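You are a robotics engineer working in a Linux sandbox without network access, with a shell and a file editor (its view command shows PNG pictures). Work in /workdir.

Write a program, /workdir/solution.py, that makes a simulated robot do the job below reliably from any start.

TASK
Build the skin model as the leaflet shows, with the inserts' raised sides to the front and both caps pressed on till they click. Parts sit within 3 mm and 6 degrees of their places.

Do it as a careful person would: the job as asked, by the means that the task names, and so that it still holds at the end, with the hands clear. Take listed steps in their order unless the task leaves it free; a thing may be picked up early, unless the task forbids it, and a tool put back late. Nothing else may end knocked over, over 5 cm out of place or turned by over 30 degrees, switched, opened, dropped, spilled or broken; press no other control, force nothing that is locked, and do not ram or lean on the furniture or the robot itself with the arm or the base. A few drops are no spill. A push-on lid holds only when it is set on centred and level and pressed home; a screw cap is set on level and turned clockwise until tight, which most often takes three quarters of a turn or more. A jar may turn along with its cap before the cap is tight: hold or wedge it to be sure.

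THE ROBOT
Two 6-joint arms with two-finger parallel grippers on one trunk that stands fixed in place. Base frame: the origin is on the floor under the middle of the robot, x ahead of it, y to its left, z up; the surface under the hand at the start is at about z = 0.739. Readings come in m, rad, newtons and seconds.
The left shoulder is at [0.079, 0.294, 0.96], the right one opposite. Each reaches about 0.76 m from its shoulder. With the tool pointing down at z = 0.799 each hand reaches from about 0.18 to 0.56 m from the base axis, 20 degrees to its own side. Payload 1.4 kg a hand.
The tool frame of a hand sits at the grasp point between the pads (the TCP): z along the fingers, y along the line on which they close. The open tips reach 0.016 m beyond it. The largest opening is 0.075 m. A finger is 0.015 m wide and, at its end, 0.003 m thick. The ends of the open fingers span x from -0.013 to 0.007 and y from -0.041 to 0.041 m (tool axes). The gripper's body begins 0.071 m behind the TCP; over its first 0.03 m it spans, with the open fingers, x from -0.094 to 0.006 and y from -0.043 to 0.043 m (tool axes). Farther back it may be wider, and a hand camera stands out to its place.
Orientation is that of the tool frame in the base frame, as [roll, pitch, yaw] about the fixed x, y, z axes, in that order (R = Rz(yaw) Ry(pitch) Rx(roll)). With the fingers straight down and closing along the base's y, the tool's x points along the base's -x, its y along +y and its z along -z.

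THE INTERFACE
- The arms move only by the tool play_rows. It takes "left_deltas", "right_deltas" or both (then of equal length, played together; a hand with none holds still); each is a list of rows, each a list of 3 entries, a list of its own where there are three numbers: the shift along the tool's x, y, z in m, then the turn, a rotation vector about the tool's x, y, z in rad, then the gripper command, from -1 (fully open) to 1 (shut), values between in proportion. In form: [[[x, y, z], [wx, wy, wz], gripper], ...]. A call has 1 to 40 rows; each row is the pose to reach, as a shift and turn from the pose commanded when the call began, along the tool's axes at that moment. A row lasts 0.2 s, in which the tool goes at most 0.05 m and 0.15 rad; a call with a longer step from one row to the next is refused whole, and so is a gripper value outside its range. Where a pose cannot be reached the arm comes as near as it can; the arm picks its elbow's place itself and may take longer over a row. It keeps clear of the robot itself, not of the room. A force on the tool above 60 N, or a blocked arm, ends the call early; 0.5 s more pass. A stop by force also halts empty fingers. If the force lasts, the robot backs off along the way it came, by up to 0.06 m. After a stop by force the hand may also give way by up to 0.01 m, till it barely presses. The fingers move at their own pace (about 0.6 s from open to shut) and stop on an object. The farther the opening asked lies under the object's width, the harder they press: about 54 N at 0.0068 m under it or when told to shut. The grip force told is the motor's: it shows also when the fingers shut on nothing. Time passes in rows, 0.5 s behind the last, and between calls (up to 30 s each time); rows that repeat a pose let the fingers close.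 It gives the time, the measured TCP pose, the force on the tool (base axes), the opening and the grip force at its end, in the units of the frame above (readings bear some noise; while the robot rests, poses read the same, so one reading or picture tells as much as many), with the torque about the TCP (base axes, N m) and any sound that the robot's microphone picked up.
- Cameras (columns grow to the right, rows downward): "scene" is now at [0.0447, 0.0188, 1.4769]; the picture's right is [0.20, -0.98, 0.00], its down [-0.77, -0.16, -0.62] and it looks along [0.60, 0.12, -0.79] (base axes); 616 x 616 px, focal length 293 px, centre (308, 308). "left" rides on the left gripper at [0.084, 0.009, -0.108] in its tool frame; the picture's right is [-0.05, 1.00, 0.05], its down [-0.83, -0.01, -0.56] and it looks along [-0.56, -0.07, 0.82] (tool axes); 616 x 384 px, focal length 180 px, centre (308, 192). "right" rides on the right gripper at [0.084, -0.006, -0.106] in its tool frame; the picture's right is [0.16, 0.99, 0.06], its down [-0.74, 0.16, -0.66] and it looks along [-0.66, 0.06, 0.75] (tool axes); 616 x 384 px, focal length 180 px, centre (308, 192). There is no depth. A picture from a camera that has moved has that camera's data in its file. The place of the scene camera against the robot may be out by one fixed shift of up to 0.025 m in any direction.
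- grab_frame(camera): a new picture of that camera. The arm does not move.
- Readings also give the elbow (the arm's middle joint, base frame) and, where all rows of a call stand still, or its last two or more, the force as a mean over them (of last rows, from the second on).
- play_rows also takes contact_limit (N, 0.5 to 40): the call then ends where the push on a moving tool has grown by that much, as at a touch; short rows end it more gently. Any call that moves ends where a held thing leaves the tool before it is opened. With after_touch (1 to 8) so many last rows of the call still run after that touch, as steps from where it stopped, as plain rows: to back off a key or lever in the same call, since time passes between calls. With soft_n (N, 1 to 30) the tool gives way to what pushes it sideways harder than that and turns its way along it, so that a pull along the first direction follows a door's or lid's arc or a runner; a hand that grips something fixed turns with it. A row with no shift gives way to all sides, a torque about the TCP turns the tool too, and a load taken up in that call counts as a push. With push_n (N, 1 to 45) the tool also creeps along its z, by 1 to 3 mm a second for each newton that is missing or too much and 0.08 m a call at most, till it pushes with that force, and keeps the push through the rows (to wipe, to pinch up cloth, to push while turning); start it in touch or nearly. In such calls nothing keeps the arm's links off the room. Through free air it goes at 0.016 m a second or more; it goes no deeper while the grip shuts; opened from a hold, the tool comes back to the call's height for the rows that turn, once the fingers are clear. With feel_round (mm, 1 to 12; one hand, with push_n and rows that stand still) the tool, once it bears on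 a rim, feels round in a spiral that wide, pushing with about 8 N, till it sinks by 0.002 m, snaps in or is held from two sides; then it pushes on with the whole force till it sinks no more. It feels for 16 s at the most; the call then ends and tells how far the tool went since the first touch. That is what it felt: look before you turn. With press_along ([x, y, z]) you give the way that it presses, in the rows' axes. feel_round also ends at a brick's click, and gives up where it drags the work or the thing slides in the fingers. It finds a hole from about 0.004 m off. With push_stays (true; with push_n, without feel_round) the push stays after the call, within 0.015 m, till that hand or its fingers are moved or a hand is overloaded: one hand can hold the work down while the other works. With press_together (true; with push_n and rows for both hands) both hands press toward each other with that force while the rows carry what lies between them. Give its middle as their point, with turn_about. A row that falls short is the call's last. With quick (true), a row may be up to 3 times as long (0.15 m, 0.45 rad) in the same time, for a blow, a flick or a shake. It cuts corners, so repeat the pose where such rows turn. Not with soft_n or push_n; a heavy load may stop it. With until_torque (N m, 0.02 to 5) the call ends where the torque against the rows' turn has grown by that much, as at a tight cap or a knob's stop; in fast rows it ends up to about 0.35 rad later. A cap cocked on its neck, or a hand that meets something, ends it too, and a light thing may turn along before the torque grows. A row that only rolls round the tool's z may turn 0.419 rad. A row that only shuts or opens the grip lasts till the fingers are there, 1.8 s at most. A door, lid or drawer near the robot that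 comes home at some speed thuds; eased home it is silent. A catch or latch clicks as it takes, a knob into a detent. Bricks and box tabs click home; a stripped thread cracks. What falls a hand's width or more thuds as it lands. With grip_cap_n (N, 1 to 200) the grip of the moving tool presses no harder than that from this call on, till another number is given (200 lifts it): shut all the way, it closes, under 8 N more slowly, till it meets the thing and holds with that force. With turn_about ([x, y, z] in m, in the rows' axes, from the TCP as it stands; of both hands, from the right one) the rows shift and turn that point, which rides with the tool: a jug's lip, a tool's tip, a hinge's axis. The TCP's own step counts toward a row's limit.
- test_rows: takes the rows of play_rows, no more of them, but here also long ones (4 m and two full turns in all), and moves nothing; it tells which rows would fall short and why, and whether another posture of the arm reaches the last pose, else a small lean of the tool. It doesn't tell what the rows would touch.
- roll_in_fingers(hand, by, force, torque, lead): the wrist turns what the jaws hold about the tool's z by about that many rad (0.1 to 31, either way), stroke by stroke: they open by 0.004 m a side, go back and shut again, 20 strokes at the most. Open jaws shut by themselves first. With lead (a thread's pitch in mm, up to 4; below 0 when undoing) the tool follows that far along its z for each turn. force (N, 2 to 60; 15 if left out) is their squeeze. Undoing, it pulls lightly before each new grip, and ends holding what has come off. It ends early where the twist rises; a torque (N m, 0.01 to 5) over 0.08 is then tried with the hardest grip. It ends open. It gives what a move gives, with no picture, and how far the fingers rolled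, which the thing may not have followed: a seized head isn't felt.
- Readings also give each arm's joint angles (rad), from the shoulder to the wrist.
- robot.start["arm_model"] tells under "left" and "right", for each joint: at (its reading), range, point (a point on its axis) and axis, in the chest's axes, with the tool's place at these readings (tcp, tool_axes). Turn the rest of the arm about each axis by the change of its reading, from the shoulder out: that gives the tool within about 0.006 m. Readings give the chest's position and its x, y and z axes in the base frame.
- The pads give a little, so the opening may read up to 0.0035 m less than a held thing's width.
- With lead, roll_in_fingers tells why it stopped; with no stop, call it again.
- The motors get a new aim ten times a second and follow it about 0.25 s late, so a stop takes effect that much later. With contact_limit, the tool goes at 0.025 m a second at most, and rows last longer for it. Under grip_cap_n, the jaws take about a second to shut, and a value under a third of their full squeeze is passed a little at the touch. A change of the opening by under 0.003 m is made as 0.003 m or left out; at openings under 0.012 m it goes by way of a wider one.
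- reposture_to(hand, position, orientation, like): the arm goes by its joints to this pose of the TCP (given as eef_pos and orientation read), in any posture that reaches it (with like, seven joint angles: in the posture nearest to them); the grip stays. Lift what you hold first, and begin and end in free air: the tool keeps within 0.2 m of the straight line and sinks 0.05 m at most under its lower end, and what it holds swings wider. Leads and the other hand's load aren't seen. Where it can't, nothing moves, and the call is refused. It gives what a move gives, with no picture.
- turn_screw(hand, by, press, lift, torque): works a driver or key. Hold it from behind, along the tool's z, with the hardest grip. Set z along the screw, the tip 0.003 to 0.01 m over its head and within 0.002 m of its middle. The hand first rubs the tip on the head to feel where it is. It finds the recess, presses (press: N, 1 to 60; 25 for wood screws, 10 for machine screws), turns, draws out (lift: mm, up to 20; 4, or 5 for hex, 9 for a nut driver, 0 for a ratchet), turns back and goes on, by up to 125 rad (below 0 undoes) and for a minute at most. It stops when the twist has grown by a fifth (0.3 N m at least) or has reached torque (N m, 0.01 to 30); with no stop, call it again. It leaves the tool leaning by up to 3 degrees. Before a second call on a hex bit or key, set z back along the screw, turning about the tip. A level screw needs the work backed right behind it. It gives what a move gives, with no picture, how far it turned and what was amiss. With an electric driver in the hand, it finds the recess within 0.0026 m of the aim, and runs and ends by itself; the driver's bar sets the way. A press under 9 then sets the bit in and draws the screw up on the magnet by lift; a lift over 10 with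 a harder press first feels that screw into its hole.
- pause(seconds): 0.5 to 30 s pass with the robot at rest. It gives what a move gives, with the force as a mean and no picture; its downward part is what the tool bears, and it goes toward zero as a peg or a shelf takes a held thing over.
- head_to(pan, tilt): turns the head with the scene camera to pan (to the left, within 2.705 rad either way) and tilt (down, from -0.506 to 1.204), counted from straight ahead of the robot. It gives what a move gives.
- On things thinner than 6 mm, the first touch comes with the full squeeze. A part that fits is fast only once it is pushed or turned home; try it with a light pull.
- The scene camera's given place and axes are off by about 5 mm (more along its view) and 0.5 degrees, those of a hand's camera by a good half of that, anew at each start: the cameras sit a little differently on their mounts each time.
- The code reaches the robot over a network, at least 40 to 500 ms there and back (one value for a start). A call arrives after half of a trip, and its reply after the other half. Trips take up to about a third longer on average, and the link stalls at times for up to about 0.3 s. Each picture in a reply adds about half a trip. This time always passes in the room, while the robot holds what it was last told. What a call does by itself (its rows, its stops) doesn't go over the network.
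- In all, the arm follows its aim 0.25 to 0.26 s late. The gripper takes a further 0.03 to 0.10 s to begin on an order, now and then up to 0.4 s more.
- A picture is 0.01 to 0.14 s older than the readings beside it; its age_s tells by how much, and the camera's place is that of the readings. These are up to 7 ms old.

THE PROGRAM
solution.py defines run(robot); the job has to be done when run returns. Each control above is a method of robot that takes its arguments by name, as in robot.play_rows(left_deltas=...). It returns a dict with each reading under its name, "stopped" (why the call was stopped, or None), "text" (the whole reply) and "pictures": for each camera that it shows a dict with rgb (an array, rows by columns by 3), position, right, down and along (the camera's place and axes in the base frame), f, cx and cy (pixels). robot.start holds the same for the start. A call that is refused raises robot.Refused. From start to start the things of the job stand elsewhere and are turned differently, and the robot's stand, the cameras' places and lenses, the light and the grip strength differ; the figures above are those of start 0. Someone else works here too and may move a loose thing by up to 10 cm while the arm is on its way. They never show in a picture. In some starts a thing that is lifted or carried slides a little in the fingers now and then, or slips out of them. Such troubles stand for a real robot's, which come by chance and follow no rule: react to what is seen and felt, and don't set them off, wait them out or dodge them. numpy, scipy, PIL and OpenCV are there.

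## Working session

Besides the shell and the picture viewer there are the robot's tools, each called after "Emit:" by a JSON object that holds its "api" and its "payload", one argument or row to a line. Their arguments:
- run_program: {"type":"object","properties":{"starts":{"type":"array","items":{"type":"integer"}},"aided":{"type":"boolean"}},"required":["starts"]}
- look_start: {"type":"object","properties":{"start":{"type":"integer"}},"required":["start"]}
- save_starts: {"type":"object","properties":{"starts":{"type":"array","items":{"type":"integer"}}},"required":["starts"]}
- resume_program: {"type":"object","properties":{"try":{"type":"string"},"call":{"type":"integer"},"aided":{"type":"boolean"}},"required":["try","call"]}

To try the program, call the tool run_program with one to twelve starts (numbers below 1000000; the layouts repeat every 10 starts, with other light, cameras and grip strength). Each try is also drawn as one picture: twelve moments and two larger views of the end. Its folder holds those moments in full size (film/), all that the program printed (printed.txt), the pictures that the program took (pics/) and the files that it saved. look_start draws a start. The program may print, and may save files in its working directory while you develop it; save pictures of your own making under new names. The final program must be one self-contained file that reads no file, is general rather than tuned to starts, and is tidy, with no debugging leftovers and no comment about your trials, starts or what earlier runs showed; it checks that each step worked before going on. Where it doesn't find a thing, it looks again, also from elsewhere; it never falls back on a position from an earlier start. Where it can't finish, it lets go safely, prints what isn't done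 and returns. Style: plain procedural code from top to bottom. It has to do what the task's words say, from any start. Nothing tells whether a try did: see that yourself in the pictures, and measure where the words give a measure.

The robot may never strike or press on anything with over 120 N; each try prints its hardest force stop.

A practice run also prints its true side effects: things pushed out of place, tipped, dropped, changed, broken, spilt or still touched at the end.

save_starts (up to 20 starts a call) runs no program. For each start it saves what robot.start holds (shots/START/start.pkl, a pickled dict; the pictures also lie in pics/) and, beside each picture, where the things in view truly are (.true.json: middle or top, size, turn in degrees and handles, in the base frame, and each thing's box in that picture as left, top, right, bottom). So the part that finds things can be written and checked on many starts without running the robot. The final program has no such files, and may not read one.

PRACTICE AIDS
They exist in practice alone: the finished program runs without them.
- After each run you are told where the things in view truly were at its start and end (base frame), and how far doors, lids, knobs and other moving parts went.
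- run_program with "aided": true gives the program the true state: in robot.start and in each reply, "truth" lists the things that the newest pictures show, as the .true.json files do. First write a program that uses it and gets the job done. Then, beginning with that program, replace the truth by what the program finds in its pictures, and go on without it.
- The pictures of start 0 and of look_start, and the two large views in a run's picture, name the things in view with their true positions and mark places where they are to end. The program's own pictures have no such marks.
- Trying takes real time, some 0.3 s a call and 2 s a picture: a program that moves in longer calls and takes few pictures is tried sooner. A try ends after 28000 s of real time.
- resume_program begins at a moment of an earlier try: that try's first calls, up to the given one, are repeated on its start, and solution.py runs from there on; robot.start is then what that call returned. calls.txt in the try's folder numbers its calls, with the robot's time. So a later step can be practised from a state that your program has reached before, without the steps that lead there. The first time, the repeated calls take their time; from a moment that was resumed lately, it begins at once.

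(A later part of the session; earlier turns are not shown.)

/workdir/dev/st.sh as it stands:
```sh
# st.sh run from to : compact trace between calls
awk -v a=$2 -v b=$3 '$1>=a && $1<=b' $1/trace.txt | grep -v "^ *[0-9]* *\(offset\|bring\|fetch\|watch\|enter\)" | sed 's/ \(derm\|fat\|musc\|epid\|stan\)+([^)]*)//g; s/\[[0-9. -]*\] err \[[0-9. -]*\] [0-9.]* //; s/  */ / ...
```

Emit:
{"api": "run_program", "payload": {
  "starts": [1070,22171,3372,444073,5574,60675,777076,8877,99078,100079,512348,731201],
  "aided": true
}}

```text
start 1070: the program ran to its end; ended at 732 s after 360 calls; force stops 0; side effects: none; picture: runs/026_start1070/film.png
truly, at the start (base frame, m): skin model stand middle [0.517, 0.113, 0.803], turned -83.0 degrees; muscle layer middle [0.471, 0.369, 0.752], turned -90.0 degrees; fat layer middle [0.555, 0.368, 0.757], turned -92.0 degrees; dermis layer middle [0.64, 0.367, 0.763], turned -90.0 degrees; epidermis layer middle [0.625, -0.178, 0.75], turned -91.0 degrees; hair follicle insert middle [0.54, -0.104, 0.782], turned -86.0 degrees; oil gland insert middle [0.461, -0.254, 0.761], turned -93.0 degrees; sweat gland insert middle [0.461, -0.154, 0.761], turned -93.0 degrees; hair follicle insert middle [0.541, -0.253, 0.782], turned -91.0 degrees; nerve ending insert middle [0.461, -0.205, 0.761], turned -92.0 degrees; mole cap middle [0.54, -0.154, 0.751], turned -90.0 degrees; pimple cap middle [0.541, -0.204, 0.751], turned -90.0 degrees; blue plug middle [0.42, -0.415, 0.745], turned 82.0 degrees; blue plug middle [0.421, -0.389, 0.745], turned 83.0 degrees; yellow plug middle [0.445, -0.432, 0.745], turned -71.0 degrees; yellow plug middle [0.447, -0.373, 0.745], turned 84.0 degrees
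truly, at the end (base frame, m): skin model stand middle [0.327, 0.018, 0.803], turned -90.0 degrees; muscle layer middle [0.327, 0.017, 0.767], turned -90.0 degrees; fat layer middle [0.328, 0.018, 0.79], turned -89.0 degrees; dermis layer middle [0.327, 0.018, 0.825], turned -90.0 degrees; epidermis layer middle [0.327, 0.017, 0.852], turned -90.0 degrees; hair follicle insert middle [0.311, -0.011, 0.848], turned -90.0 degrees; oil gland insert middle [0.312, 0.047, 0.827], turned -90.0 degrees; sweat gland insert middle [0.312, 0.018, 0.827], turned -89.0 degrees; hair follicle insert middle [0.311, 0.076, 0.848], turned -89.0 degrees; nerve ending insert middle [0.311, -0.04, 0.827], turned -90.0 degrees; mole cap middle [0.339, 0.061, 0.867], turned -53.0 degrees; pimple cap middle [0.339, -0.026, 0.867], turned -57.0 degrees; blue plug middle [0.42, -0.415, 0.745], turned 82.0 degrees; blue plug middle [0.421, -0.389, 0.745], turned 83.0 degrees; yellow plug middle [0.445, -0.432, 0.745], turned -71.0 degrees; red plug middle [0.469, -0.448, 0.745], turned -79.0 degrees
MB 372 cpu 40 looks 129 ['360 ## The skin model is built.']

start 22171: the program ran to its end; ended at 667 s after 332 calls; force stops 0; side effects: none; picture: runs/026_start22171/film.png
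truly, at the start (base frame, m): skin model stand middle [0.557, 0.004, 0.81], turned -101.0 degrees; muscle layer middle [0.49, 0.319, 0.759], turned -86.0 degrees; fat layer middle [0.573, 0.323, 0.765], turned -88.0 degrees; dermis layer middle [0.656, 0.327, 0.771], turned -87.0 degrees; epidermis layer middle [0.633, -0.25, 0.757], turned -92.0 degrees; hair follicle insert middle [0.55, -0.17, 0.79], turned -87.0 degrees; oil gland insert middle [0.471, -0.328, 0.769], turned -94.0 degrees; sweat gland insert middle [0.472, -0.222, 0.769], turned -93.0 degrees; hair follicle insert middle [0.549, -0.329, 0.79], turned -91.0 degrees; nerve ending insert middle [0.471, -0.276, 0.769], turned -92.0 degrees; mole cap middle [0.55, -0.222, 0.758], turned -90.0 degrees; pimple cap middle [0.549, -0.276, 0.758], turned -90.0 degrees; blue plug middle [0.428, -0.502, 0.753], turned 82.0 degrees; blue plug middle [0.429, -0.476, 0.753], turned 84.0 degrees; yellow plug middle [0.453, -0.519, 0.753], turned -71.0 degrees; yellow plug middle [0.455, -0.461, 0.753], turned 84.0 degrees
truly, at the end (base frame, m): skin model stand middle [0.345, 0.012, 0.81], turned -91.0 degrees; muscle layer middle [0.345, 0.012, 0.774], turned -91.0 degrees; fat layer middle [0.345, 0.012, 0.797], turned -90.0 degrees; dermis layer middle [0.345, 0.013, 0.831], turned -91.0 degrees; epidermis layer middle [0.345, 0.013, 0.858], turned -91.0 degrees; hair follicle insert middle [0.329, -0.015, 0.854], turned -92.0 degrees; oil gland insert middle [0.33, 0.042, 0.833], turned -91.0 degrees; sweat gland insert middle [0.33, 0.013, 0.833], turned -91.0 degrees; hair follicle insert middle [0.331, 0.07, 0.854], turned -92.0 degrees; nerve ending insert middle [0.329, -0.043, 0.833], turned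 -91.0 degrees; mole cap middle [0.356, 0.055, 0.872], turned -51.0 degrees; pimple cap middle [0.356, -0.03, 0.872], turned -49.0 degrees; blue plug middle [0.428, -0.502, 0.753], turned 82.0 degrees; blue plug middle [0.429, -0.476, 0.753], turned 84.0 degrees; yellow plug middle [0.453, -0.519, 0.753], turned -71.0 degrees; yellow plug middle [0.455, -0.461, 0.753], turned 84.0 degrees
truly, parts that move: ring light dimmer dial turns from 0 (shut) to 180 (open) degrees: 180 at the start, 180 to 180 on the way, 180 at the end
MB 348 cpu 36 looks 115 ['332 ## The skin model is built.']

start 3372: the program ran to its end; ended at 840 s after 367 calls; force stops 0; side effects: none; picture: runs/026_start3372/film.png
truly, at the start (base frame, m): skin model stand middle [0.472, 0.072, 0.798], turned -103.0 degrees; muscle layer middle [0.465, 0.352, 0.748], turned -82.0 degrees; fat layer middle [0.548, 0.361, 0.753], turned -84.0 degrees; dermis layer middle [0.631, 0.371, 0.759], turned -83.0 degrees; epidermis layer middle [0.592, -0.225, 0.746], turned -97.0 degrees; hair follicle insert middle [0.516, -0.142, 0.778], turned -92.0 degrees; oil gland insert middle [0.423, -0.283, 0.757], turned -99.0 degrees; sweat gland insert middle [0.433, -0.183, 0.757], turned -99.0 degrees; hair follicle insert middle [0.501, -0.291, 0.778], turned -97.0 degrees; nerve ending insert middle [0.428, -0.233, 0.757], turned -98.0 degrees; mole cap middle [0.511, -0.191, 0.747], turned -96.0 degrees; pimple cap middle [0.506, -0.241, 0.747], turned -96.0 degrees; blue plug middle [0.392, -0.446, 0.742], turned 82.0 degrees; blue plug middle [0.393, -0.42, 0.742], turned 83.0 degrees; yellow plug middle [0.416, -0.464, 0.742], turned -73.0 degrees; yellow plug middle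 [0.419, -0.406, 0.742], turned 84.0 degrees
truly, at the end (base frame, m): skin model stand middle [0.349, 0.049, 0.798], turned -91.0 degrees; muscle layer middle [0.35, 0.048, 0.763], turned -91.0 degrees; fat layer middle [0.35, 0.049, 0.785], turned -91.0 degrees; dermis layer middle [0.349, 0.049, 0.82], turned -91.0 degrees; epidermis layer middle [0.349, 0.049, 0.846], turned -90.0 degrees; hair follicle insert middle [0.334, 0.106, 0.842], turned -90.0 degrees; oil gland insert middle [0.334, 0.077, 0.821], turned -91.0 degrees; sweat gland insert middle [0.333, 0.049, 0.821], turned -91.0 degrees; hair follicle insert middle [0.333, 0.022, 0.842], turned -90.0 degrees; nerve ending insert middle [0.333, -0.007, 0.821], turned -90.0 degrees; mole cap middle [0.361, 0.091, 0.861], turned -55.0 degrees; pimple cap middle [0.36, 0.006, 0.861], turned -56.0 degrees; blue plug middle [0.392, -0.446, 0.742], turned 82.0 degrees; blue plug middle [0.393, -0.42, 0.742], turned 83.0 degrees; yellow plug middle [0.416, -0.464, 0.742], turned -73.0 degrees; red plug middle [0.44, -0.481, 0.742], turned -87.0 degrees
MB 372 cpu 37 looks 118 ['367 ## The skin model is built.']

start 444073: the program ran to its end; ended at 846 s after 381 calls; force stops 0; side effects: none; picture: runs/026_start444073/film.png
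truly, at the start (base frame, m): skin model stand middle [0.486, 0.006, 0.805], turned -101.0 degrees; muscle layer middle [0.5, 0.316, 0.753], turned -81.0 degrees; fat layer middle [0.582, 0.328, 0.759], turned -83.0 degrees; dermis layer middle [0.663, 0.34, 0.765], turned -81.0 degrees; epidermis layer middle [0.617, -0.264, 0.751], turned -94.0 degrees; hair follicle insert middle [0.537, -0.187, 0.784], turned -89.0 degrees; oil gland insert middle [0.455, -0.334, 0.762], turned -95.0 degrees; sweat gland insert middle [0.458, -0.233, 0.762], turned -95.0 degrees; hair follicle insert middle [0.532, -0.336, 0.784], turned -93.0 degrees; nerve ending insert middle [0.456, -0.284, 0.762], turned -94.0 degrees; mole cap middle [0.536, -0.236, 0.752], turned -92.0 degrees; pimple cap middle [0.534, -0.287, 0.752], turned -92.0 degrees; blue plug middle [0.405, -0.489, 0.747], turned 80.0 degrees; blue plug middle [0.406, -0.463, 0.747], turned 81.0 degrees; yellow plug middle [0.429, -0.507, 0.747], turned -72.0 degrees; yellow plug middle [0.432, -0.449, 0.747], turned 82.0 degrees
truly, at the end (base frame, m): skin model stand middle [0.335, 0.011, 0.805], turned -91.0 degrees; muscle layer middle [0.336, 0.011, 0.769], turned -91.0 degrees; fat layer middle [0.336, 0.012, 0.792], turned -91.0 degrees; dermis layer middle [0.335, 0.011, 0.828], turned -91.0 degrees; epidermis layer middle [0.335, 0.011, 0.855], turned -91.0 degrees; hair follicle insert middle [0.32, 0.071, 0.851], turned -92.0 degrees; oil gland insert middle [0.319, 0.041, 0.829], turned -91.0 degrees; sweat gland insert middle [0.319, 0.012, 0.829], turned -91.0 degrees; hair follicle insert middle [0.318, -0.018, 0.851], turned -91.0 degrees; nerve ending insert middle [0.318, -0.047, 0.829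], turned -91.0 degrees; mole cap middle [0.348, 0.055, 0.87], turned -49.0 degrees; pimple cap middle [0.346, -0.034, 0.87], turned -47.0 degrees; blue plug middle [0.405, -0.489, 0.747], turned 80.0 degrees; blue plug middle [0.406, -0.463, 0.747], turned 81.0 degrees; yellow plug middle [0.429, -0.507, 0.747], turned -72.0 degrees; yellow plug middle [0.432, -0.449, 0.747], turned 82.0 degrees
truly, parts that move: ring light dimmer dial turns from 0 (shut) to 180 (open) degrees: 0 at the start, 0 to 0 on the way, 0 at the end
MB 352 cpu 41 looks 138 ['381 ## The skin model is built.']

start 5574: the program ran to its end; ended at 750 s after 322 calls; force stops 0; side effects: none; picture: runs/026_start5574/film.png
truly, at the start (base frame, m): skin model stand middle [0.414, 0.107, 0.811], turned -65.0 degrees; muscle layer middle [0.388, 0.42, 0.759], turned -93.0 degrees; fat layer middle [0.471, 0.414, 0.765], turned -95.0 degrees; dermis layer middle [0.554, 0.408, 0.771], turned -93.0 degrees; epidermis layer middle [0.604, -0.149, 0.757], turned -78.0 degrees; hair follicle insert middle [0.506, -0.093, 0.79], turned -73.0 degrees; oil gland insert middle [0.465, -0.26, 0.769], turned -80.0 degrees; sweat gland insert middle [0.441, -0.161, 0.769], turned -80.0 degrees; hair follicle insert middle [0.541, -0.242, 0.79], turned -78.0 degrees; nerve ending insert middle [0.453, -0.211, 0.769], turned -79.0 degrees; mole cap middle [0.517, -0.143, 0.758], turned -77.0 degrees; pimple cap middle [0.529, -0.193, 0.758], turned -77.0 degrees; blue plug middle [0.446, -0.425, 0.753], turned 88.0 degrees; blue plug middle [0.443, -0.399, 0.753], turned 57.0 degrees; yellow plug middle [0.473, -0.438, 0.753], turned -55.0 degrees; yellow plug middle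 [0.466, -0.38, 0.753], turned 90.0 degrees
truly, at the end (base frame, m): skin model stand middle [0.326, 0.06, 0.811], turned -91.0 degrees; muscle layer middle [0.327, 0.061, 0.775], turned -90.0 degrees; fat layer middle [0.327, 0.061, 0.798], turned -90.0 degrees; dermis layer middle [0.326, 0.061, 0.833], turned -91.0 degrees; epidermis layer middle [0.326, 0.061, 0.86], turned -91.0 degrees; hair follicle insert middle [0.31, 0.033, 0.856], turned -91.0 degrees; oil gland insert middle [0.311, 0.09, 0.835], turned -93.0 degrees; sweat gland insert middle [0.31, 0.061, 0.835], turned -90.0 degrees; hair follicle insert middle [0.312, 0.12, 0.856], turned -90.0 degrees; nerve ending insert middle [0.309, 0.003, 0.835], turned -91.0 degrees; mole cap middle [0.339, 0.104, 0.876], turned -40.0 degrees; pimple cap middle [0.338, 0.017, 0.876], turned -42.0 degrees; blue plug middle [0.446, -0.425, 0.753], turned 88.0 degrees; blue plug middle [0.443, -0.399, 0.753], turned 57.0 degrees; yellow plug middle [0.473, -0.438, 0.753], turned -55.0 degrees; layer tray middle [0.471, 0.414, 0.752], turned -94.0 degrees
MB 361 cpu 36 looks 112 ['322 ## The skin model is built.']

start 60675: the program ran to its end; ended at 670 s after 321 calls; force stops 0; side effects: none; picture: runs/026_start60675/film.png
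truly, at the start (base frame, m): skin model stand middle [0.482, 0.072, 0.813], turned -114.0 degrees; muscle layer middle [0.494, 0.387, 0.761], turned -99.0 degrees; fat layer middle [0.572, 0.372, 0.767], turned -101.0 degrees; dermis layer middle [0.651, 0.358, 0.773], turned -100.0 degrees; epidermis layer middle [0.581, -0.212, 0.759], turned -100.0 degrees; hair follicle insert middle [0.514, -0.122, 0.793], turned -95.0 degrees; oil gland insert middle [0.415, -0.266, 0.771], turned -102.0 degrees; sweat gland insert middle [0.432, -0.162, 0.771], turned -102.0 degrees; hair follicle insert middle [0.49, -0.278, 0.793], turned -100.0 degrees; nerve ending insert middle [0.423, -0.215, 0.771], turned -101.0 degrees; mole cap middle [0.506, -0.174, 0.76], turned -99.0 degrees; pimple cap middle [0.498, -0.226, 0.76], turned -99.0 degrees; blue plug middle [0.365, -0.426, 0.755], turned 77.0 degrees; blue plug middle [0.369, -0.4, 0.755], turned 79.0 degrees; yellow plug middle [0.389, -0.445, 0.755], turned -73.0 degrees; red plug middle [0.412, -0.464, 0.755], turned -88.0 degrees
truly, at the end (base frame, m): skin model stand middle [0.316, 0.025, 0.813], turned -90.0 degrees; muscle layer middle [0.317, 0.026, 0.777], turned -90.0 degrees; fat layer middle [0.316, 0.025, 0.8], turned -89.0 degrees; dermis layer middle [0.315, 0.026, 0.836], turned -90.0 degrees; epidermis layer middle [0.315, 0.026, 0.863], turned -90.0 degrees; hair follicle insert middle [0.3, -0.004, 0.859], turned -89.0 degrees; oil gland insert middle [0.299, 0.056, 0.837], turned -90.0 degrees; sweat gland insert middle [0.3, 0.026, 0.837], turned -90.0 degrees; hair follicle insert middle [0.299, 0.084, 0.859], turned -90.0 degrees; nerve ending insert middle [0.3, -0.033, 0.837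], turned -90.0 degrees; mole cap middle [0.328, 0.069, 0.878], turned -60.0 degrees; pimple cap middle [0.328, -0.019, 0.878], turned -61.0 degrees; blue plug middle [0.365, -0.426, 0.755], turned 77.0 degrees; yellow plug middle [0.389, -0.445, 0.755], turned -73.0 degrees; blue plug middle [0.369, -0.4, 0.755], turned 79.0 degrees; red plug middle [0.412, -0.464, 0.755], turned -88.0 degrees
MB 361 cpu 37 looks 114 ['321 ## The skin model is built.']

start 777076: the program ran to its end; ended at 905 s after 410 calls; force stops 0; side effects: none; picture: runs/026_start777076/film.png
truly, at the start (base frame, m): skin model stand middle [0.468, 0.135, 0.803], turned -82.0 degrees; muscle layer middle [0.425, 0.409, 0.754], turned -80.0 degrees; fat layer middle [0.506, 0.422, 0.759], turned -82.0 degrees; dermis layer middle [0.587, 0.436, 0.765], turned -80.0 degrees; epidermis layer middle [0.619, -0.151, 0.752], turned -88.0 degrees; hair follicle insert middle [0.531, -0.077, 0.783], turned -83.0 degrees; oil gland insert middle [0.464, -0.24, 0.763], turned -90.0 degrees; sweat gland insert middle [0.457, -0.134, 0.763], turned -89.0 degrees; hair follicle insert middle [0.542, -0.235, 0.783], turned -87.0 degrees; nerve ending insert middle [0.461, -0.188, 0.763], turned -88.0 degrees; mole cap middle [0.535, -0.129, 0.753], turned -86.0 degrees; pimple cap middle [0.538, -0.183, 0.753], turned -86.0 degrees; blue plug middle [0.457, -0.401, 0.748], turned 89.0 degrees; layer tray middle [0.506, 0.422, 0.747], turned -81.0 degrees; blue plug middle [0.454, -0.375, 0.748], turned 91.0 degrees; yellow plug middle [0.483, -0.415, 0.748], turned -65.0 degrees
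truly, at the end (base frame, m): skin model stand middle [0.328, 0.017, 0.803], turned -91.0 degrees; muscle layer middle [0.329, 0.018, 0.768], turned -91.0 degrees; fat layer middle [0.329, 0.017, 0.791], turned -91.0 degrees; dermis layer middle [0.329, 0.017, 0.824], turned -91.0 degrees; epidermis layer middle [0.328, 0.018, 0.85], turned -91.0 degrees; hair follicle insert middle [0.313, -0.01, 0.846], turned -91.0 degrees; oil gland insert middle [0.315, 0.045, 0.826], turned -90.0 degrees; sweat gland insert middle [0.314, 0.018, 0.826], turned -90.0 degrees; hair follicle insert middle [0.315, 0.073, 0.846], turned -91.0 degrees; nerve ending insert middle [0.313, -0.038, 0.826], turned -91.0 degrees; mole cap middle [0.34, 0.058, 0.865], turned -56.0 degrees; pimple cap middle [0.339, -0.025, 0.865], turned -54.0 degrees; blue plug middle [0.457, -0.401, 0.748], turned 89.0 degrees; blue plug middle [0.454, -0.375, 0.748], turned 91.0 degrees; layer tray middle [0.505, 0.422, 0.747], turned -81.0 degrees; yellow plug middle [0.483, -0.415, 0.748], turned -65.0 degrees
MB 375 cpu 42 looks 127 ['320 right arm did not get where it was s', '410 ## The skin model is built.']

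start 8877: the program ran to its end; ended at 833 s after 377 calls; force stops 0; side effects: none; picture: runs/026_start8877/film.png
truly, at the start (base frame, m): skin model stand middle [0.478, 0.12, 0.799], turned -117.0 degrees; muscle layer middle [0.437, 0.399, 0.747], turned -93.0 degrees; fat layer middle [0.518, 0.393, 0.753], turned -95.0 degrees; dermis layer middle [0.599, 0.388, 0.759], turned -93.0 degrees; epidermis layer middle [0.577, -0.178, 0.745], turned -93.0 degrees; hair follicle insert middle [0.498, -0.1, 0.778], turned -88.0 degrees; oil gland insert middle [0.417, -0.249, 0.757], turned -95.0 degrees; sweat gland insert middle [0.42, -0.148, 0.757], turned -95.0 degrees; hair follicle insert middle [0.494, -0.251, 0.778], turned -93.0 degrees; nerve ending insert middle [0.419, -0.199, 0.757], turned -94.0 degrees; mole cap middle [0.497, -0.15, 0.746], turned -92.0 degrees; pimple cap middle [0.495, -0.201, 0.746], turned -92.0 degrees; blue plug middle [0.375, -0.406, 0.741], turned -77.0 degrees; blue plug middle [0.376, -0.38, 0.741], turned -82.0 degrees; yellow plug middle [0.4, -0.423, 0.741], turned -69.0 degrees; yellow plug middle [0.402, -0.365, 0.741], turned 66.0 degrees
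truly, at the end (base frame, m): skin model stand middle [0.348, 0.078, 0.799], turned -90.0 degrees; muscle layer middle [0.348, 0.078, 0.763], turned -90.0 degrees; fat layer middle [0.348, 0.079, 0.786], turned -90.0 degrees; dermis layer middle [0.348, 0.078, 0.821], turned -90.0 degrees; epidermis layer middle [0.348, 0.078, 0.848], turned -89.0 degrees; hair follicle insert middle [0.333, 0.05, 0.844], turned -89.0 degrees; oil gland insert middle [0.332, 0.107, 0.823], turned -89.0 degrees; sweat gland insert middle [0.332, 0.078, 0.823], turned -89.0 degrees; hair follicle insert middle [0.332, 0.136, 0.844], turned -90.0 degrees; nerve ending insert middle [0.333, 0.021, 0.823], turned -90.0 degrees; mole cap middle [0.359, 0.122, 0.863], turned -48.0 degrees; pimple cap middle [0.36, 0.034, 0.863], turned -57.0 degrees; blue plug middle [0.375, -0.406, 0.741], turned -77.0 degrees; yellow plug middle [0.4, -0.423, 0.741], turned -69.0 degrees; blue plug middle [0.376, -0.38, 0.741], turned -82.0 degrees; red plug middle [0.425, -0.44, 0.741], turned -86.0 degrees
MB 368 cpu 46 looks 132 ['377 ## The skin model is built.']

start 99078: the program ran to its end; ended at 831 s after 405 calls; force stops 0; side effects: none; picture: runs/026_start99078/film.png
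truly, at the start (base frame, m): skin model stand middle [0.514, 0.04, 0.799], turned -88.0 degrees; muscle layer middle [0.512, 0.312, 0.749], turned -93.0 degrees; fat layer middle [0.593, 0.306, 0.755], turned -95.0 degrees; dermis layer middle [0.675, 0.301, 0.76], turned -93.0 degrees; epidermis layer middle [0.666, -0.272, 0.747], turned -94.0 degrees; hair follicle insert middle [0.588, -0.193, 0.779], turned -89.0 degrees; oil gland insert middle [0.504, -0.338, 0.758], turned -96.0 degrees; sweat gland insert middle [0.509, -0.239, 0.758], turned -96.0 degrees; hair follicle insert middle [0.581, -0.342, 0.779], turned -94.0 degrees; nerve ending insert middle [0.506, -0.289, 0.758], turned -95.0 degrees; mole cap middle [0.586, -0.243, 0.748], turned -93.0 degrees; pimple cap middle [0.583, -0.293, 0.748], turned -93.0 degrees; blue plug middle [0.469, -0.489, 0.743], turned 82.0 degrees; blue plug middle [0.469, -0.515, 0.743], turned 81.0 degrees; yellow plug middle [0.495, -0.473, 0.743], turned 83.0 degrees; yellow plug middle [0.494, -0.532, 0.743], turned -65.0 degrees
truly, at the end (base frame, m): skin model stand middle [0.335, 0.017, 0.799], turned -91.0 degrees; muscle layer middle [0.335, 0.018, 0.764], turned -91.0 degrees; fat layer middle [0.335, 0.018, 0.786], turned -91.0 degrees; dermis layer middle [0.336, 0.018, 0.82], turned -91.0 degrees; epidermis layer middle [0.335, 0.018, 0.846], turned -91.0 degrees; hair follicle insert middle [0.321, 0.073, 0.842], turned -91.0 degrees; oil gland insert middle [0.322, 0.045, 0.822], turned -91.0 degrees; sweat gland insert middle [0.321, 0.018, 0.822], turned -91.0 degrees; hair follicle insert middle [0.321, -0.01, 0.842], turned -91.0 degrees; nerve ending insert middle [0.32, -0.038, 0.822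], turned -91.0 degrees; mole cap middle [0.347, 0.059, 0.861], turned -58.0 degrees; pimple cap middle [0.346, -0.025, 0.861], turned -65.0 degrees; blue plug middle [0.469, -0.515, 0.743], turned 81.0 degrees; blue plug middle [0.469, -0.489, 0.743], turned 82.0 degrees; yellow plug middle [0.494, -0.532, 0.743], turned -65.0 degrees; yellow plug middle [0.495, -0.473, 0.743], turned 83.0 degrees
truly, parts that move: ring light dimmer dial turns from 0 (shut) to 180 (open) degrees: 180 at the start, 180 to 180 on the way, 180 at the end
MB 364 cpu 44 looks 134 ['405 ## The skin model is built.']

start 100079: the program ran to its end; ended at 927 s after 357 calls; force stops 0; side effects: none; picture: runs/026_start100079/film.png
truly, at the start (base frame, m): skin model stand middle [0.479, 0.059, 0.793], turned -62.0 degrees; muscle layer middle [0.483, 0.336, 0.743], turned -84.0 degrees; fat layer middle [0.565, 0.343, 0.749], turned -86.0 degrees; dermis layer middle [0.647, 0.35, 0.755], turned -85.0 degrees; epidermis layer middle [0.642, -0.181, 0.742], turned -85.0 degrees; hair follicle insert middle [0.552, -0.113, 0.773], turned -80.0 degrees; oil gland insert middle [0.492, -0.275, 0.752], turned -87.0 degrees; sweat gland insert middle [0.481, -0.173, 0.752], turned -87.0 degrees; hair follicle insert middle [0.569, -0.266, 0.773], turned -85.0 degrees; nerve ending insert middle [0.487, -0.224, 0.752], turned -86.0 degrees; mole cap middle [0.558, -0.164, 0.742], turned -84.0 degrees; pimple cap middle [0.563, -0.216, 0.742], turned -84.0 degrees; blue plug middle [0.478, -0.437, 0.737], turned 86.0 degrees; blue plug middle [0.476, -0.411, 0.737], turned 87.0 degrees; yellow plug middle [0.504, -0.451, 0.737], turned -61.0 degrees;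 red plug middle [0.53, -0.465, 0.737], turned -69.0 degrees
truly, at the end (base frame, m): skin model stand middle [0.342, 0.013, 0.793], turned -91.0 degrees; muscle layer middle [0.342, 0.014, 0.758], turned -91.0 degrees; fat layer middle [0.341, 0.014, 0.78], turned -92.0 degrees; dermis layer middle [0.342, 0.014, 0.814], turned -92.0 degrees; epidermis layer middle [0.341, 0.013, 0.84], turned -92.0 degrees; hair follicle insert middle [0.329, 0.07, 0.836], turned -92.0 degrees; oil gland insert middle [0.328, 0.042, 0.816], turned -92.0 degrees; sweat gland insert middle [0.327, 0.015, 0.816], turned -91.0 degrees; hair follicle insert middle [0.326, -0.013, 0.836], turned -92.0 degrees; nerve ending insert middle [0.326, -0.041, 0.816], turned -91.0 degrees; mole cap middle [0.354, 0.055, 0.855], turned -56.0 degrees; pimple cap middle [0.352, -0.029, 0.855], turned -40.0 degrees; blue plug middle [0.478, -0.437, 0.737], turned 86.0 degrees; blue plug middle [0.476, -0.411, 0.737], turned 87.0 degrees; yellow plug middle [0.504, -0.451, 0.737], turned -61.0 degrees; yellow plug middle [0.5, -0.393, 0.737], turned 88.0 degrees
MB 381 cpu 42 looks 126 ['357 ## The skin model is built.']

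start 512348: the program ran to its end; ended at 907 s after 437 calls; force stops 0; side effects: none; picture: runs/026_start512348/film.png
truly, at the start (base frame, m): skin model stand middle [0.514, 0.04, 0.799], turned -88.0 degrees; muscle layer middle [0.512, 0.312, 0.749], turned -93.0 degrees; fat layer middle [0.593, 0.306, 0.755], turned -95.0 degrees; dermis layer middle [0.675, 0.301, 0.76], turned -93.0 degrees; epidermis layer middle [0.666, -0.272, 0.747], turned -94.0 degrees; hair follicle insert middle [0.588, -0.193, 0.779], turned -89.0 degrees; oil gland insert middle [0.504, -0.338, 0.758], turned -96.0 degrees; sweat gland insert middle [0.509, -0.239, 0.758], turned -96.0 degrees; hair follicle insert middle [0.581, -0.342, 0.779], turned -94.0 degrees; nerve ending insert middle [0.506, -0.289, 0.758], turned -95.0 degrees; mole cap middle [0.586, -0.243, 0.748], turned -93.0 degrees; pimple cap middle [0.583, -0.293, 0.748], turned -93.0 degrees; blue plug middle [0.469, -0.489, 0.743], turned 82.0 degrees; blue plug middle [0.469, -0.515, 0.743], turned 81.0 degrees; yellow plug middle [0.495, -0.473, 0.743], turned 83.0 degrees; yellow plug middle [0.494, -0.532, 0.743], turned -65.0 degrees
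truly, at the end (base frame, m): skin model stand middle [0.337, 0.017, 0.799], turned -91.0 degrees; muscle layer middle [0.337, 0.016, 0.764], turned -90.0 degrees; fat layer middle [0.337, 0.017, 0.786], turned -91.0 degrees; dermis layer middle [0.336, 0.018, 0.82], turned -91.0 degrees; epidermis layer middle [0.337, 0.018, 0.846], turned -91.0 degrees; hair follicle insert middle [0.321, -0.01, 0.842], turned -92.0 degrees; oil gland insert middle [0.322, 0.046, 0.822], turned -91.0 degrees; sweat gland insert middle [0.322, 0.018, 0.822], turned -91.0 degrees; hair follicle insert middle [0.322, 0.074, 0.842], turned -91.0 degrees; nerve ending insert middle [0.321, -0.038, 0.822], turned -90.0 degrees; mole cap middle [0.349, 0.059, 0.861], turned -41.0 degrees; pimple cap middle [0.348, -0.025, 0.861], turned -45.0 degrees; blue plug middle [0.469, -0.515, 0.743], turned 81.0 degrees; blue plug middle [0.469, -0.489, 0.743], turned 82.0 degrees; yellow plug middle [0.494, -0.532, 0.743], turned -65.0 degrees; yellow plug middle [0.495, -0.473, 0.743], turned 83.0 degrees
truly, parts that move: ring light dimmer dial turns from 0 (shut) to 180 (open) degrees: 180 at the start, 180 to 180 on the way, 180 at the end
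MB 360 cpu 48 looks 142 ['45 muscle slipped out of the fingers.', '437 ## The skin model is built.']

start 731201: the program ran to its end; ended at 954 s after 474 calls; force stops 0; side effects: none; picture: runs/026_start731201/film.png
truly, at the start (base frame, m): skin model stand middle [0.557, 0.004, 0.81], turned -101.0 degrees; muscle layer middle [0.49, 0.319, 0.759], turned -86.0 degrees; fat layer middle [0.573, 0.323, 0.765], turned -88.0 degrees; dermis layer middle [0.656, 0.327, 0.771], turned -87.0 degrees; epidermis layer middle [0.633, -0.25, 0.757], turned -92.0 degrees; hair follicle insert middle [0.55, -0.17, 0.79], turned -87.0 degrees; oil gland insert middle [0.471, -0.328, 0.769], turned -94.0 degrees; sweat gland insert middle [0.472, -0.222, 0.769], turned -93.0 degrees; hair follicle insert middle [0.549, -0.329, 0.79], turned -91.0 degrees; nerve ending insert middle [0.471, -0.276, 0.769], turned -92.0 degrees; mole cap middle [0.55, -0.222, 0.758], turned -90.0 degrees; pimple cap middle [0.549, -0.276, 0.758], turned -90.0 degrees; blue plug middle [0.428, -0.502, 0.753], turned 82.0 degrees; blue plug middle [0.429, -0.476, 0.753], turned 84.0 degrees; yellow plug middle [0.453, -0.519, 0.753], turned -71.0 degrees; yellow plug middle [0.455, -0.461, 0.753], turned 84.0 degrees
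truly, at the end (base frame, m): skin model stand middle [0.34, 0.018, 0.81], turned -91.0 degrees; muscle layer middle [0.341, 0.018, 0.774], turned -90.0 degrees; fat layer middle [0.341, 0.019, 0.797], turned -91.0 degrees; dermis layer middle [0.34, 0.019, 0.831], turned -90.0 degrees; epidermis layer middle [0.34, 0.019, 0.858], turned -91.0 degrees; hair follicle insert middle [0.325, 0.077, 0.854], turned -90.0 degrees; oil gland insert middle [0.325, 0.047, 0.833], turned -89.0 degrees; sweat gland insert middle [0.325, 0.019, 0.833], turned -91.0 degrees; hair follicle insert middle [0.325, -0.009, 0.854], turned -90.0 degrees; nerve ending insert middle [0.324, -0.038, 0.833], turned -91.0 degrees; mole cap middle [0.352, 0.061, 0.872], turned -50.0 degrees; pimple cap middle [0.351, -0.024, 0.872], turned -49.0 degrees; blue plug middle [0.428, -0.502, 0.753], turned 82.0 degrees; blue plug middle [0.429, -0.476, 0.753], turned 84.0 degrees; yellow plug middle [0.453, -0.519, 0.753], turned -71.0 degrees; yellow plug middle [0.455, -0.461, 0.753], turned 84.0 degrees
truly, parts that move: ring light dimmer dial turns from 0 (shut) to 180 (open) degrees: 180 at the start, 180 to 180 on the way, 180 at the end
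MB 347 cpu 58 looks 170 ['128 dermis has shifted in the fingers.', '205 dermis does not go in.', '474 ## The skin model is built.']
```

```bash
cd /workdir; ./py dev/ev.py runs/026* | grep pecks; ./py dev/ev.py runs/026_start731201 | tail -1 | cut -c1-1800; sh dev/st.sh runs/026_start731201 100 150 | cut -c1-200
```

```text
026_start100079 pecks [1, 1, 1, 1, 1, 1, 1, 1, 1, 1, 1] looks [13, 15, 15, 9, 9, 11, 9, 9, 13, 11, 9]
026_start1070 pecks [1, 1, 1, 1, 1, 1, 1, 1, 1, 1, 1] looks [20, 13, 11, 9, 9, 9, 9, 9, 13, 15, 9]
026_start22171 pecks [2, 1, 1, 1, 1, 1, 1, 1, 1, 1, 1] looks [15, 9, 11, 9, 9, 10, 9, 9, 11, 11, 9]
026_start3372 pecks [1, 1, 1, 1, 1, 1, 1, 1, 1, 1, 1] looks [15, 11, 11, 9, 11, 9, 9, 11, 9, 10, 10]
026_start444073 pecks [1, 1, 1, 1, 1, 1, 1, 1, 1, 2, 1] looks [15, 9, 19, 9, 9, 13, 15, 9, 15, 9, 13]
026_start512348 pecks [1, 1, 1, 1, 1, 1, 1, 1, 1, 1, 1] looks [16, 13, 11, 11, 11, 15, 13, 9, 16, 13, 11]
026_start5574 pecks [1, 1, 1, 1, 1, 1, 1, 1, 1, 1, 1] looks [13, 9, 9, 9, 11, 9, 9, 11, 11, 9, 9]
026_start60675 pecks [1, 1, 1, 1, 1, 1, 1, 1, 1, 1, 1] looks [13, 11, 13, 9, 9, 11, 9, 9, 9, 9, 9]
026_start731201 pecks [2, 1, 16, 1, 1, 1, 1, 1, 1, 1, 1] looks [13, 11, 56, 13, 9, 9, 13, 10, 13, 11, 9]
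026_start777076 pecks [2, 1, 1, 1, 1, 1, 1, 1, 1, 2, 1] looks [18, 9, 11, 9, 9, 9, 9, 9, 13, 18, 10]
026_start8877 pecks [1, 1, 1, 1, 1, 1, 1, 1, 1, 1, 1] looks [19, 11, 17, 9, 9, 9, 9, 9, 13, 15, 9]
026_start99078 pecks [1, 1, 1, 1, 1, 1, 1, 1, 1, 1, 2] looks [13, 13, 13, 10, 11, 12, 13, 9, 11, 13, 13]
   21r held stand [-10.4 0.8 7.5] [ 3.7 -5.1 6.1]; 68l held fat [ 0.2 -0.1 2.7] [-0.2 -0.6 0.1]; 94 moved dermis [-62. -3. 0.] 0.0; 108r held dermi [-5.1 -1.6 0.7] [ 0.4 -0.1 0.1]; 111l held dermi [ 5.2 1.5 -0.7] [-0.4 0.2 -0.2]; 112r held dermi [-4.7 -1.1 0.8] [ 0.3 -0.2 0.1]; 131r held dermi [2.7 1.9 2.1] [-0.4 -1.4 -0.3]; 195r held dermi [-0.1 0.6 4.2] [-0.8 -3.2 0.1]; 386 moved epidermis [-54. -1. 0.] 0.0; 386 moved mole [-5. 0. 0.] -1.0; 386 moved pimple [-6. 0. 0.] 0.0; 394 moved mole [-6. 0. 0.] 1.0; 394 moved pimple [-6. 0. 0.] 1.0
 100 grip l 0 50.5
 101 move l F [ 3. -0. -2.] 
 101 fit_in left dermis
 102 down l F [-0. -1. -1.] rel [-1.9 -0.1 19.8 -0.8 0.8 0.1] 
 102 line_up left dermis
 103 look l
 104 look r
 105 down l F [-0. -1. 0.] rel [ 2. -0.1 5.2 0. -0. 0.4] 
 106 down l F [-1. 0. -1.] rel [-1.3 0. 6.5 0. -0. -0.3] 
 107 look l
 108 look r
 109 down l F [ 0. -0. -1.] rel [-1.1 0.1 5.4 0.1 0.1 -0. ] 
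 110 down l F [-1. -1. 0.] rel [ 0.3 0.8 6.2 -0. -0.2 -0.1] 
 111 look l musc-(0.42 0.86 1.4 x3 n81)
 112 look r
 113 down l F [ 1. -1. 8.] rel [ 3.6 4.5 0.7 1.1 -0.9 -0.1] deeper
 114 down l F [ 0. -0. -1.] rel [ 0.4 -0.9 6. 0. -0.1 -0.1] 
 115 down l F [ 1. -2. 8.] rel [ 2.4 2.8 0.8 0.6 -0.6 0.2] deeper
 116 down l F [ 0. -1. -0.] rel [-0.4 0.1 6.5 -0. 0. 0.2] 
 117 down l F [ 1. -1. 8.] rel [ 3.6 3.5 0.9 1.1 -1.2 0.1] deeper
 118 down l F [-0. -0. 0.] rel [ 0.8 -0.4 5.6 0.1 -0.1 0.5] 
 118 line_up left dermis
 119 look l derm-(0.83 0.97 7.1 x4 n644) musc-(0.43 0.91 1.4 x3 n82)
 120 look r
 121 down l F [ 0. 1. -1.] rel [ 0.6 0.4 4.9 -0.1 0. -0.4] 
 122 down l F [ 0. 0. -1.] rel [-1.6 -1.6 6. 0. -0.1 0.2] 
 123 look l derm-(0.33 0.68 1.6 x4 n645)
 124 look r
 125 down l F [-1. 2. -1.] rel [ 0.6 -0.3 5.9 0. 0. 0.1] 
 126 down l F [-1. 0. -1.] rel [ 0.4 0.4 5.3 0.2 -0.2 -0.1] 
 127 look l derm-(0.32 0.66 3.2 x4 n655) musc-(0.49 0.91 1.4 x3 n80)
 128 look r derm-(0.52 0.74 1.7 x4 n692)
 128 ## Trying again: the dermis has shifted in the fingers.
 128 fit_in left dermis
 129 down l F [ 0. -0. -1.] rel [-2. -0.4 21.7 0.2 0.2 -0.1] 
 129 line_up left dermis
 130 look l derm-(0.31 0.66 2.9 x4 n656)
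 131 look r
 132 down l F [ 1. 0. -0.] rel [ 2.2 1.3 5.7 0.2 -0.2 -0.1] 
 133 down l F [ 0. -1. -1.] rel [-0.3 -1.2 4.7 -0. -0.2 0.3] 
 134 look l derm-(0.35 0.82 3.1 x4 n579)
 135 look r
 136 down l F [-0. -1. -1.] rel [ 1. 0.2 6.9 0. 0. -0.2] 
 137 down l F [-1. -1. 0.] rel [-1.9 0.4 5. -0.1 -0. 0.4] 
 138 look l derm-(0.35 0.62 3.4 x4 n590) musc-(0.48 0.84 1.2 x3 n77)
 139 look r
 140 down l F [ 0. -0. -1.] rel [ 0.2 -1. 5.7 0.1 -0.2 -0.3] 
 141 down l F [-0. -0. -1.] rel [ 0.9 1.1 5.2 -0.1 0.2 0.2] 
 142 look l derm-(0.38 0.58 3.1 x4 n612) musc-(0.41 0.70 1.3 x3 n77)
 143 look r
 144 down l F [-1. 0. 0.] rel [-0.2 0.3 5.9 -0.1 0.3 0. ] 
 145 down l F [-0. 0. -1.] rel [-1. -0.4 6.5 0.2 0.1 -0.2] 
 146 look l derm-(0.28 0.71 2.8 x4 n539)
 147 look r
 148 down l F [ 0. -2. 6.] rel [ 2.8 0.7 -4. 0.7 -0.9 -0.2] deeper
 149 down l F [-1. 0. -0.] rel [ 0.9 -0.3 6. 0.2 -0.3 0.1] 
 150 down l F [ 2. -3. 7.] rel [ 8.9 8. -1.7 1.6 -2.1 -0. ] deeper
```

```bash
cd /workdir && sh dev/st.sh runs/026_start777076 305 335 | cut -c1-230
```

```text
 305 down r F [0. 1. 2.] rel [ -0.1 -0.3 18.1 -0.4 0.1 119.9] 
 305 line_up right mole
 306 look r fat-(0.84 0.13 1.2 x3 n199) mole+(0.95 0.76 0.3 x2 n24)
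 307 look l
 308 down r F [-0. -0. 1.] rel [ -0.8 -0.2 7.8 0.3 -0.3 120.2] 
 309 down r F [4. 5. 2.] rel [ -0.1 -0.4 3.2 -0.1 0.1 119.8] 
 310 look r musc-(0.66 0.01 2.4 x3 n146) mole+(1.00 0.79 0.7 x2 n24)
 311 look l
 312 down r F [1. 1. 4.] rel [ 0.7 -0.2 -5.3 -0.5 0. 120.1] deeper
 313 look r musc-(0.68 0.01 1.1 x3 n160) mole+(1.00 0.80 0.4 x2 n25)
 314 look l
 314 press right
 319 !! None ['right hand out of reach, approached as far as the arm can: row 3 (row 3: the arm would meet the other arm; short by 0.005 m a
 320 ## Trying again: the right arm did not get where it was sent.
 320 fit_in right mole
 321 down r F [-1. -0. 1.] rel [ 0.3 -0.1 20.9 0. -0.1 120. ] 
 322 down l F [0. 1. 1.] 
 322 line_up right mole
 323 look r mole+(1.00 0.76 0.7 x2 n24)
 324 look l mole+(0.87 0.89 2.3 x2 n12)
 325 down r F [-0. -0. 2.] rel [ -0.9 0.6 7.3 0.3 -0.1 120.3] 
 326 down r F [-1. -1. 0.] rel [ -0. -0.9 5.1 0.1 0.1 119.8] 
 327 look r musc-(0.60 0.00 1.4 x3 n152) mole+(0.76 0.81 0.9 x2 n24)
 328 look l mole+(1.00 0.56 2.2 x2 n10)
 329 down r F [0. 1. 2.] rel [ -0.3 -0.4 5.3 -0.2 0.1 120.1] 
 330 down r F [ 1. -0. 2.] rel [ 0.4 -0.1 5.5 0.1 -0.2 120.3] 
 331 look r musc-(0.63 0.01 1.9 x3 n152) mole+(0.80 0.82 0.6 x2 n24)
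 332 look l mole+(0.86 0.85 2.0 x2 n9)
 333 down r F [ 1. -0. 4.] rel [ -0.3 0.2 -5.7 0.2 -0.2 120.2] deeper
 334 look r musc-(0.60 0.01 1.3 x3 n163) mole+(1.00 0.90 0.7 x2 n24)
 335 look l
 335 press right
```

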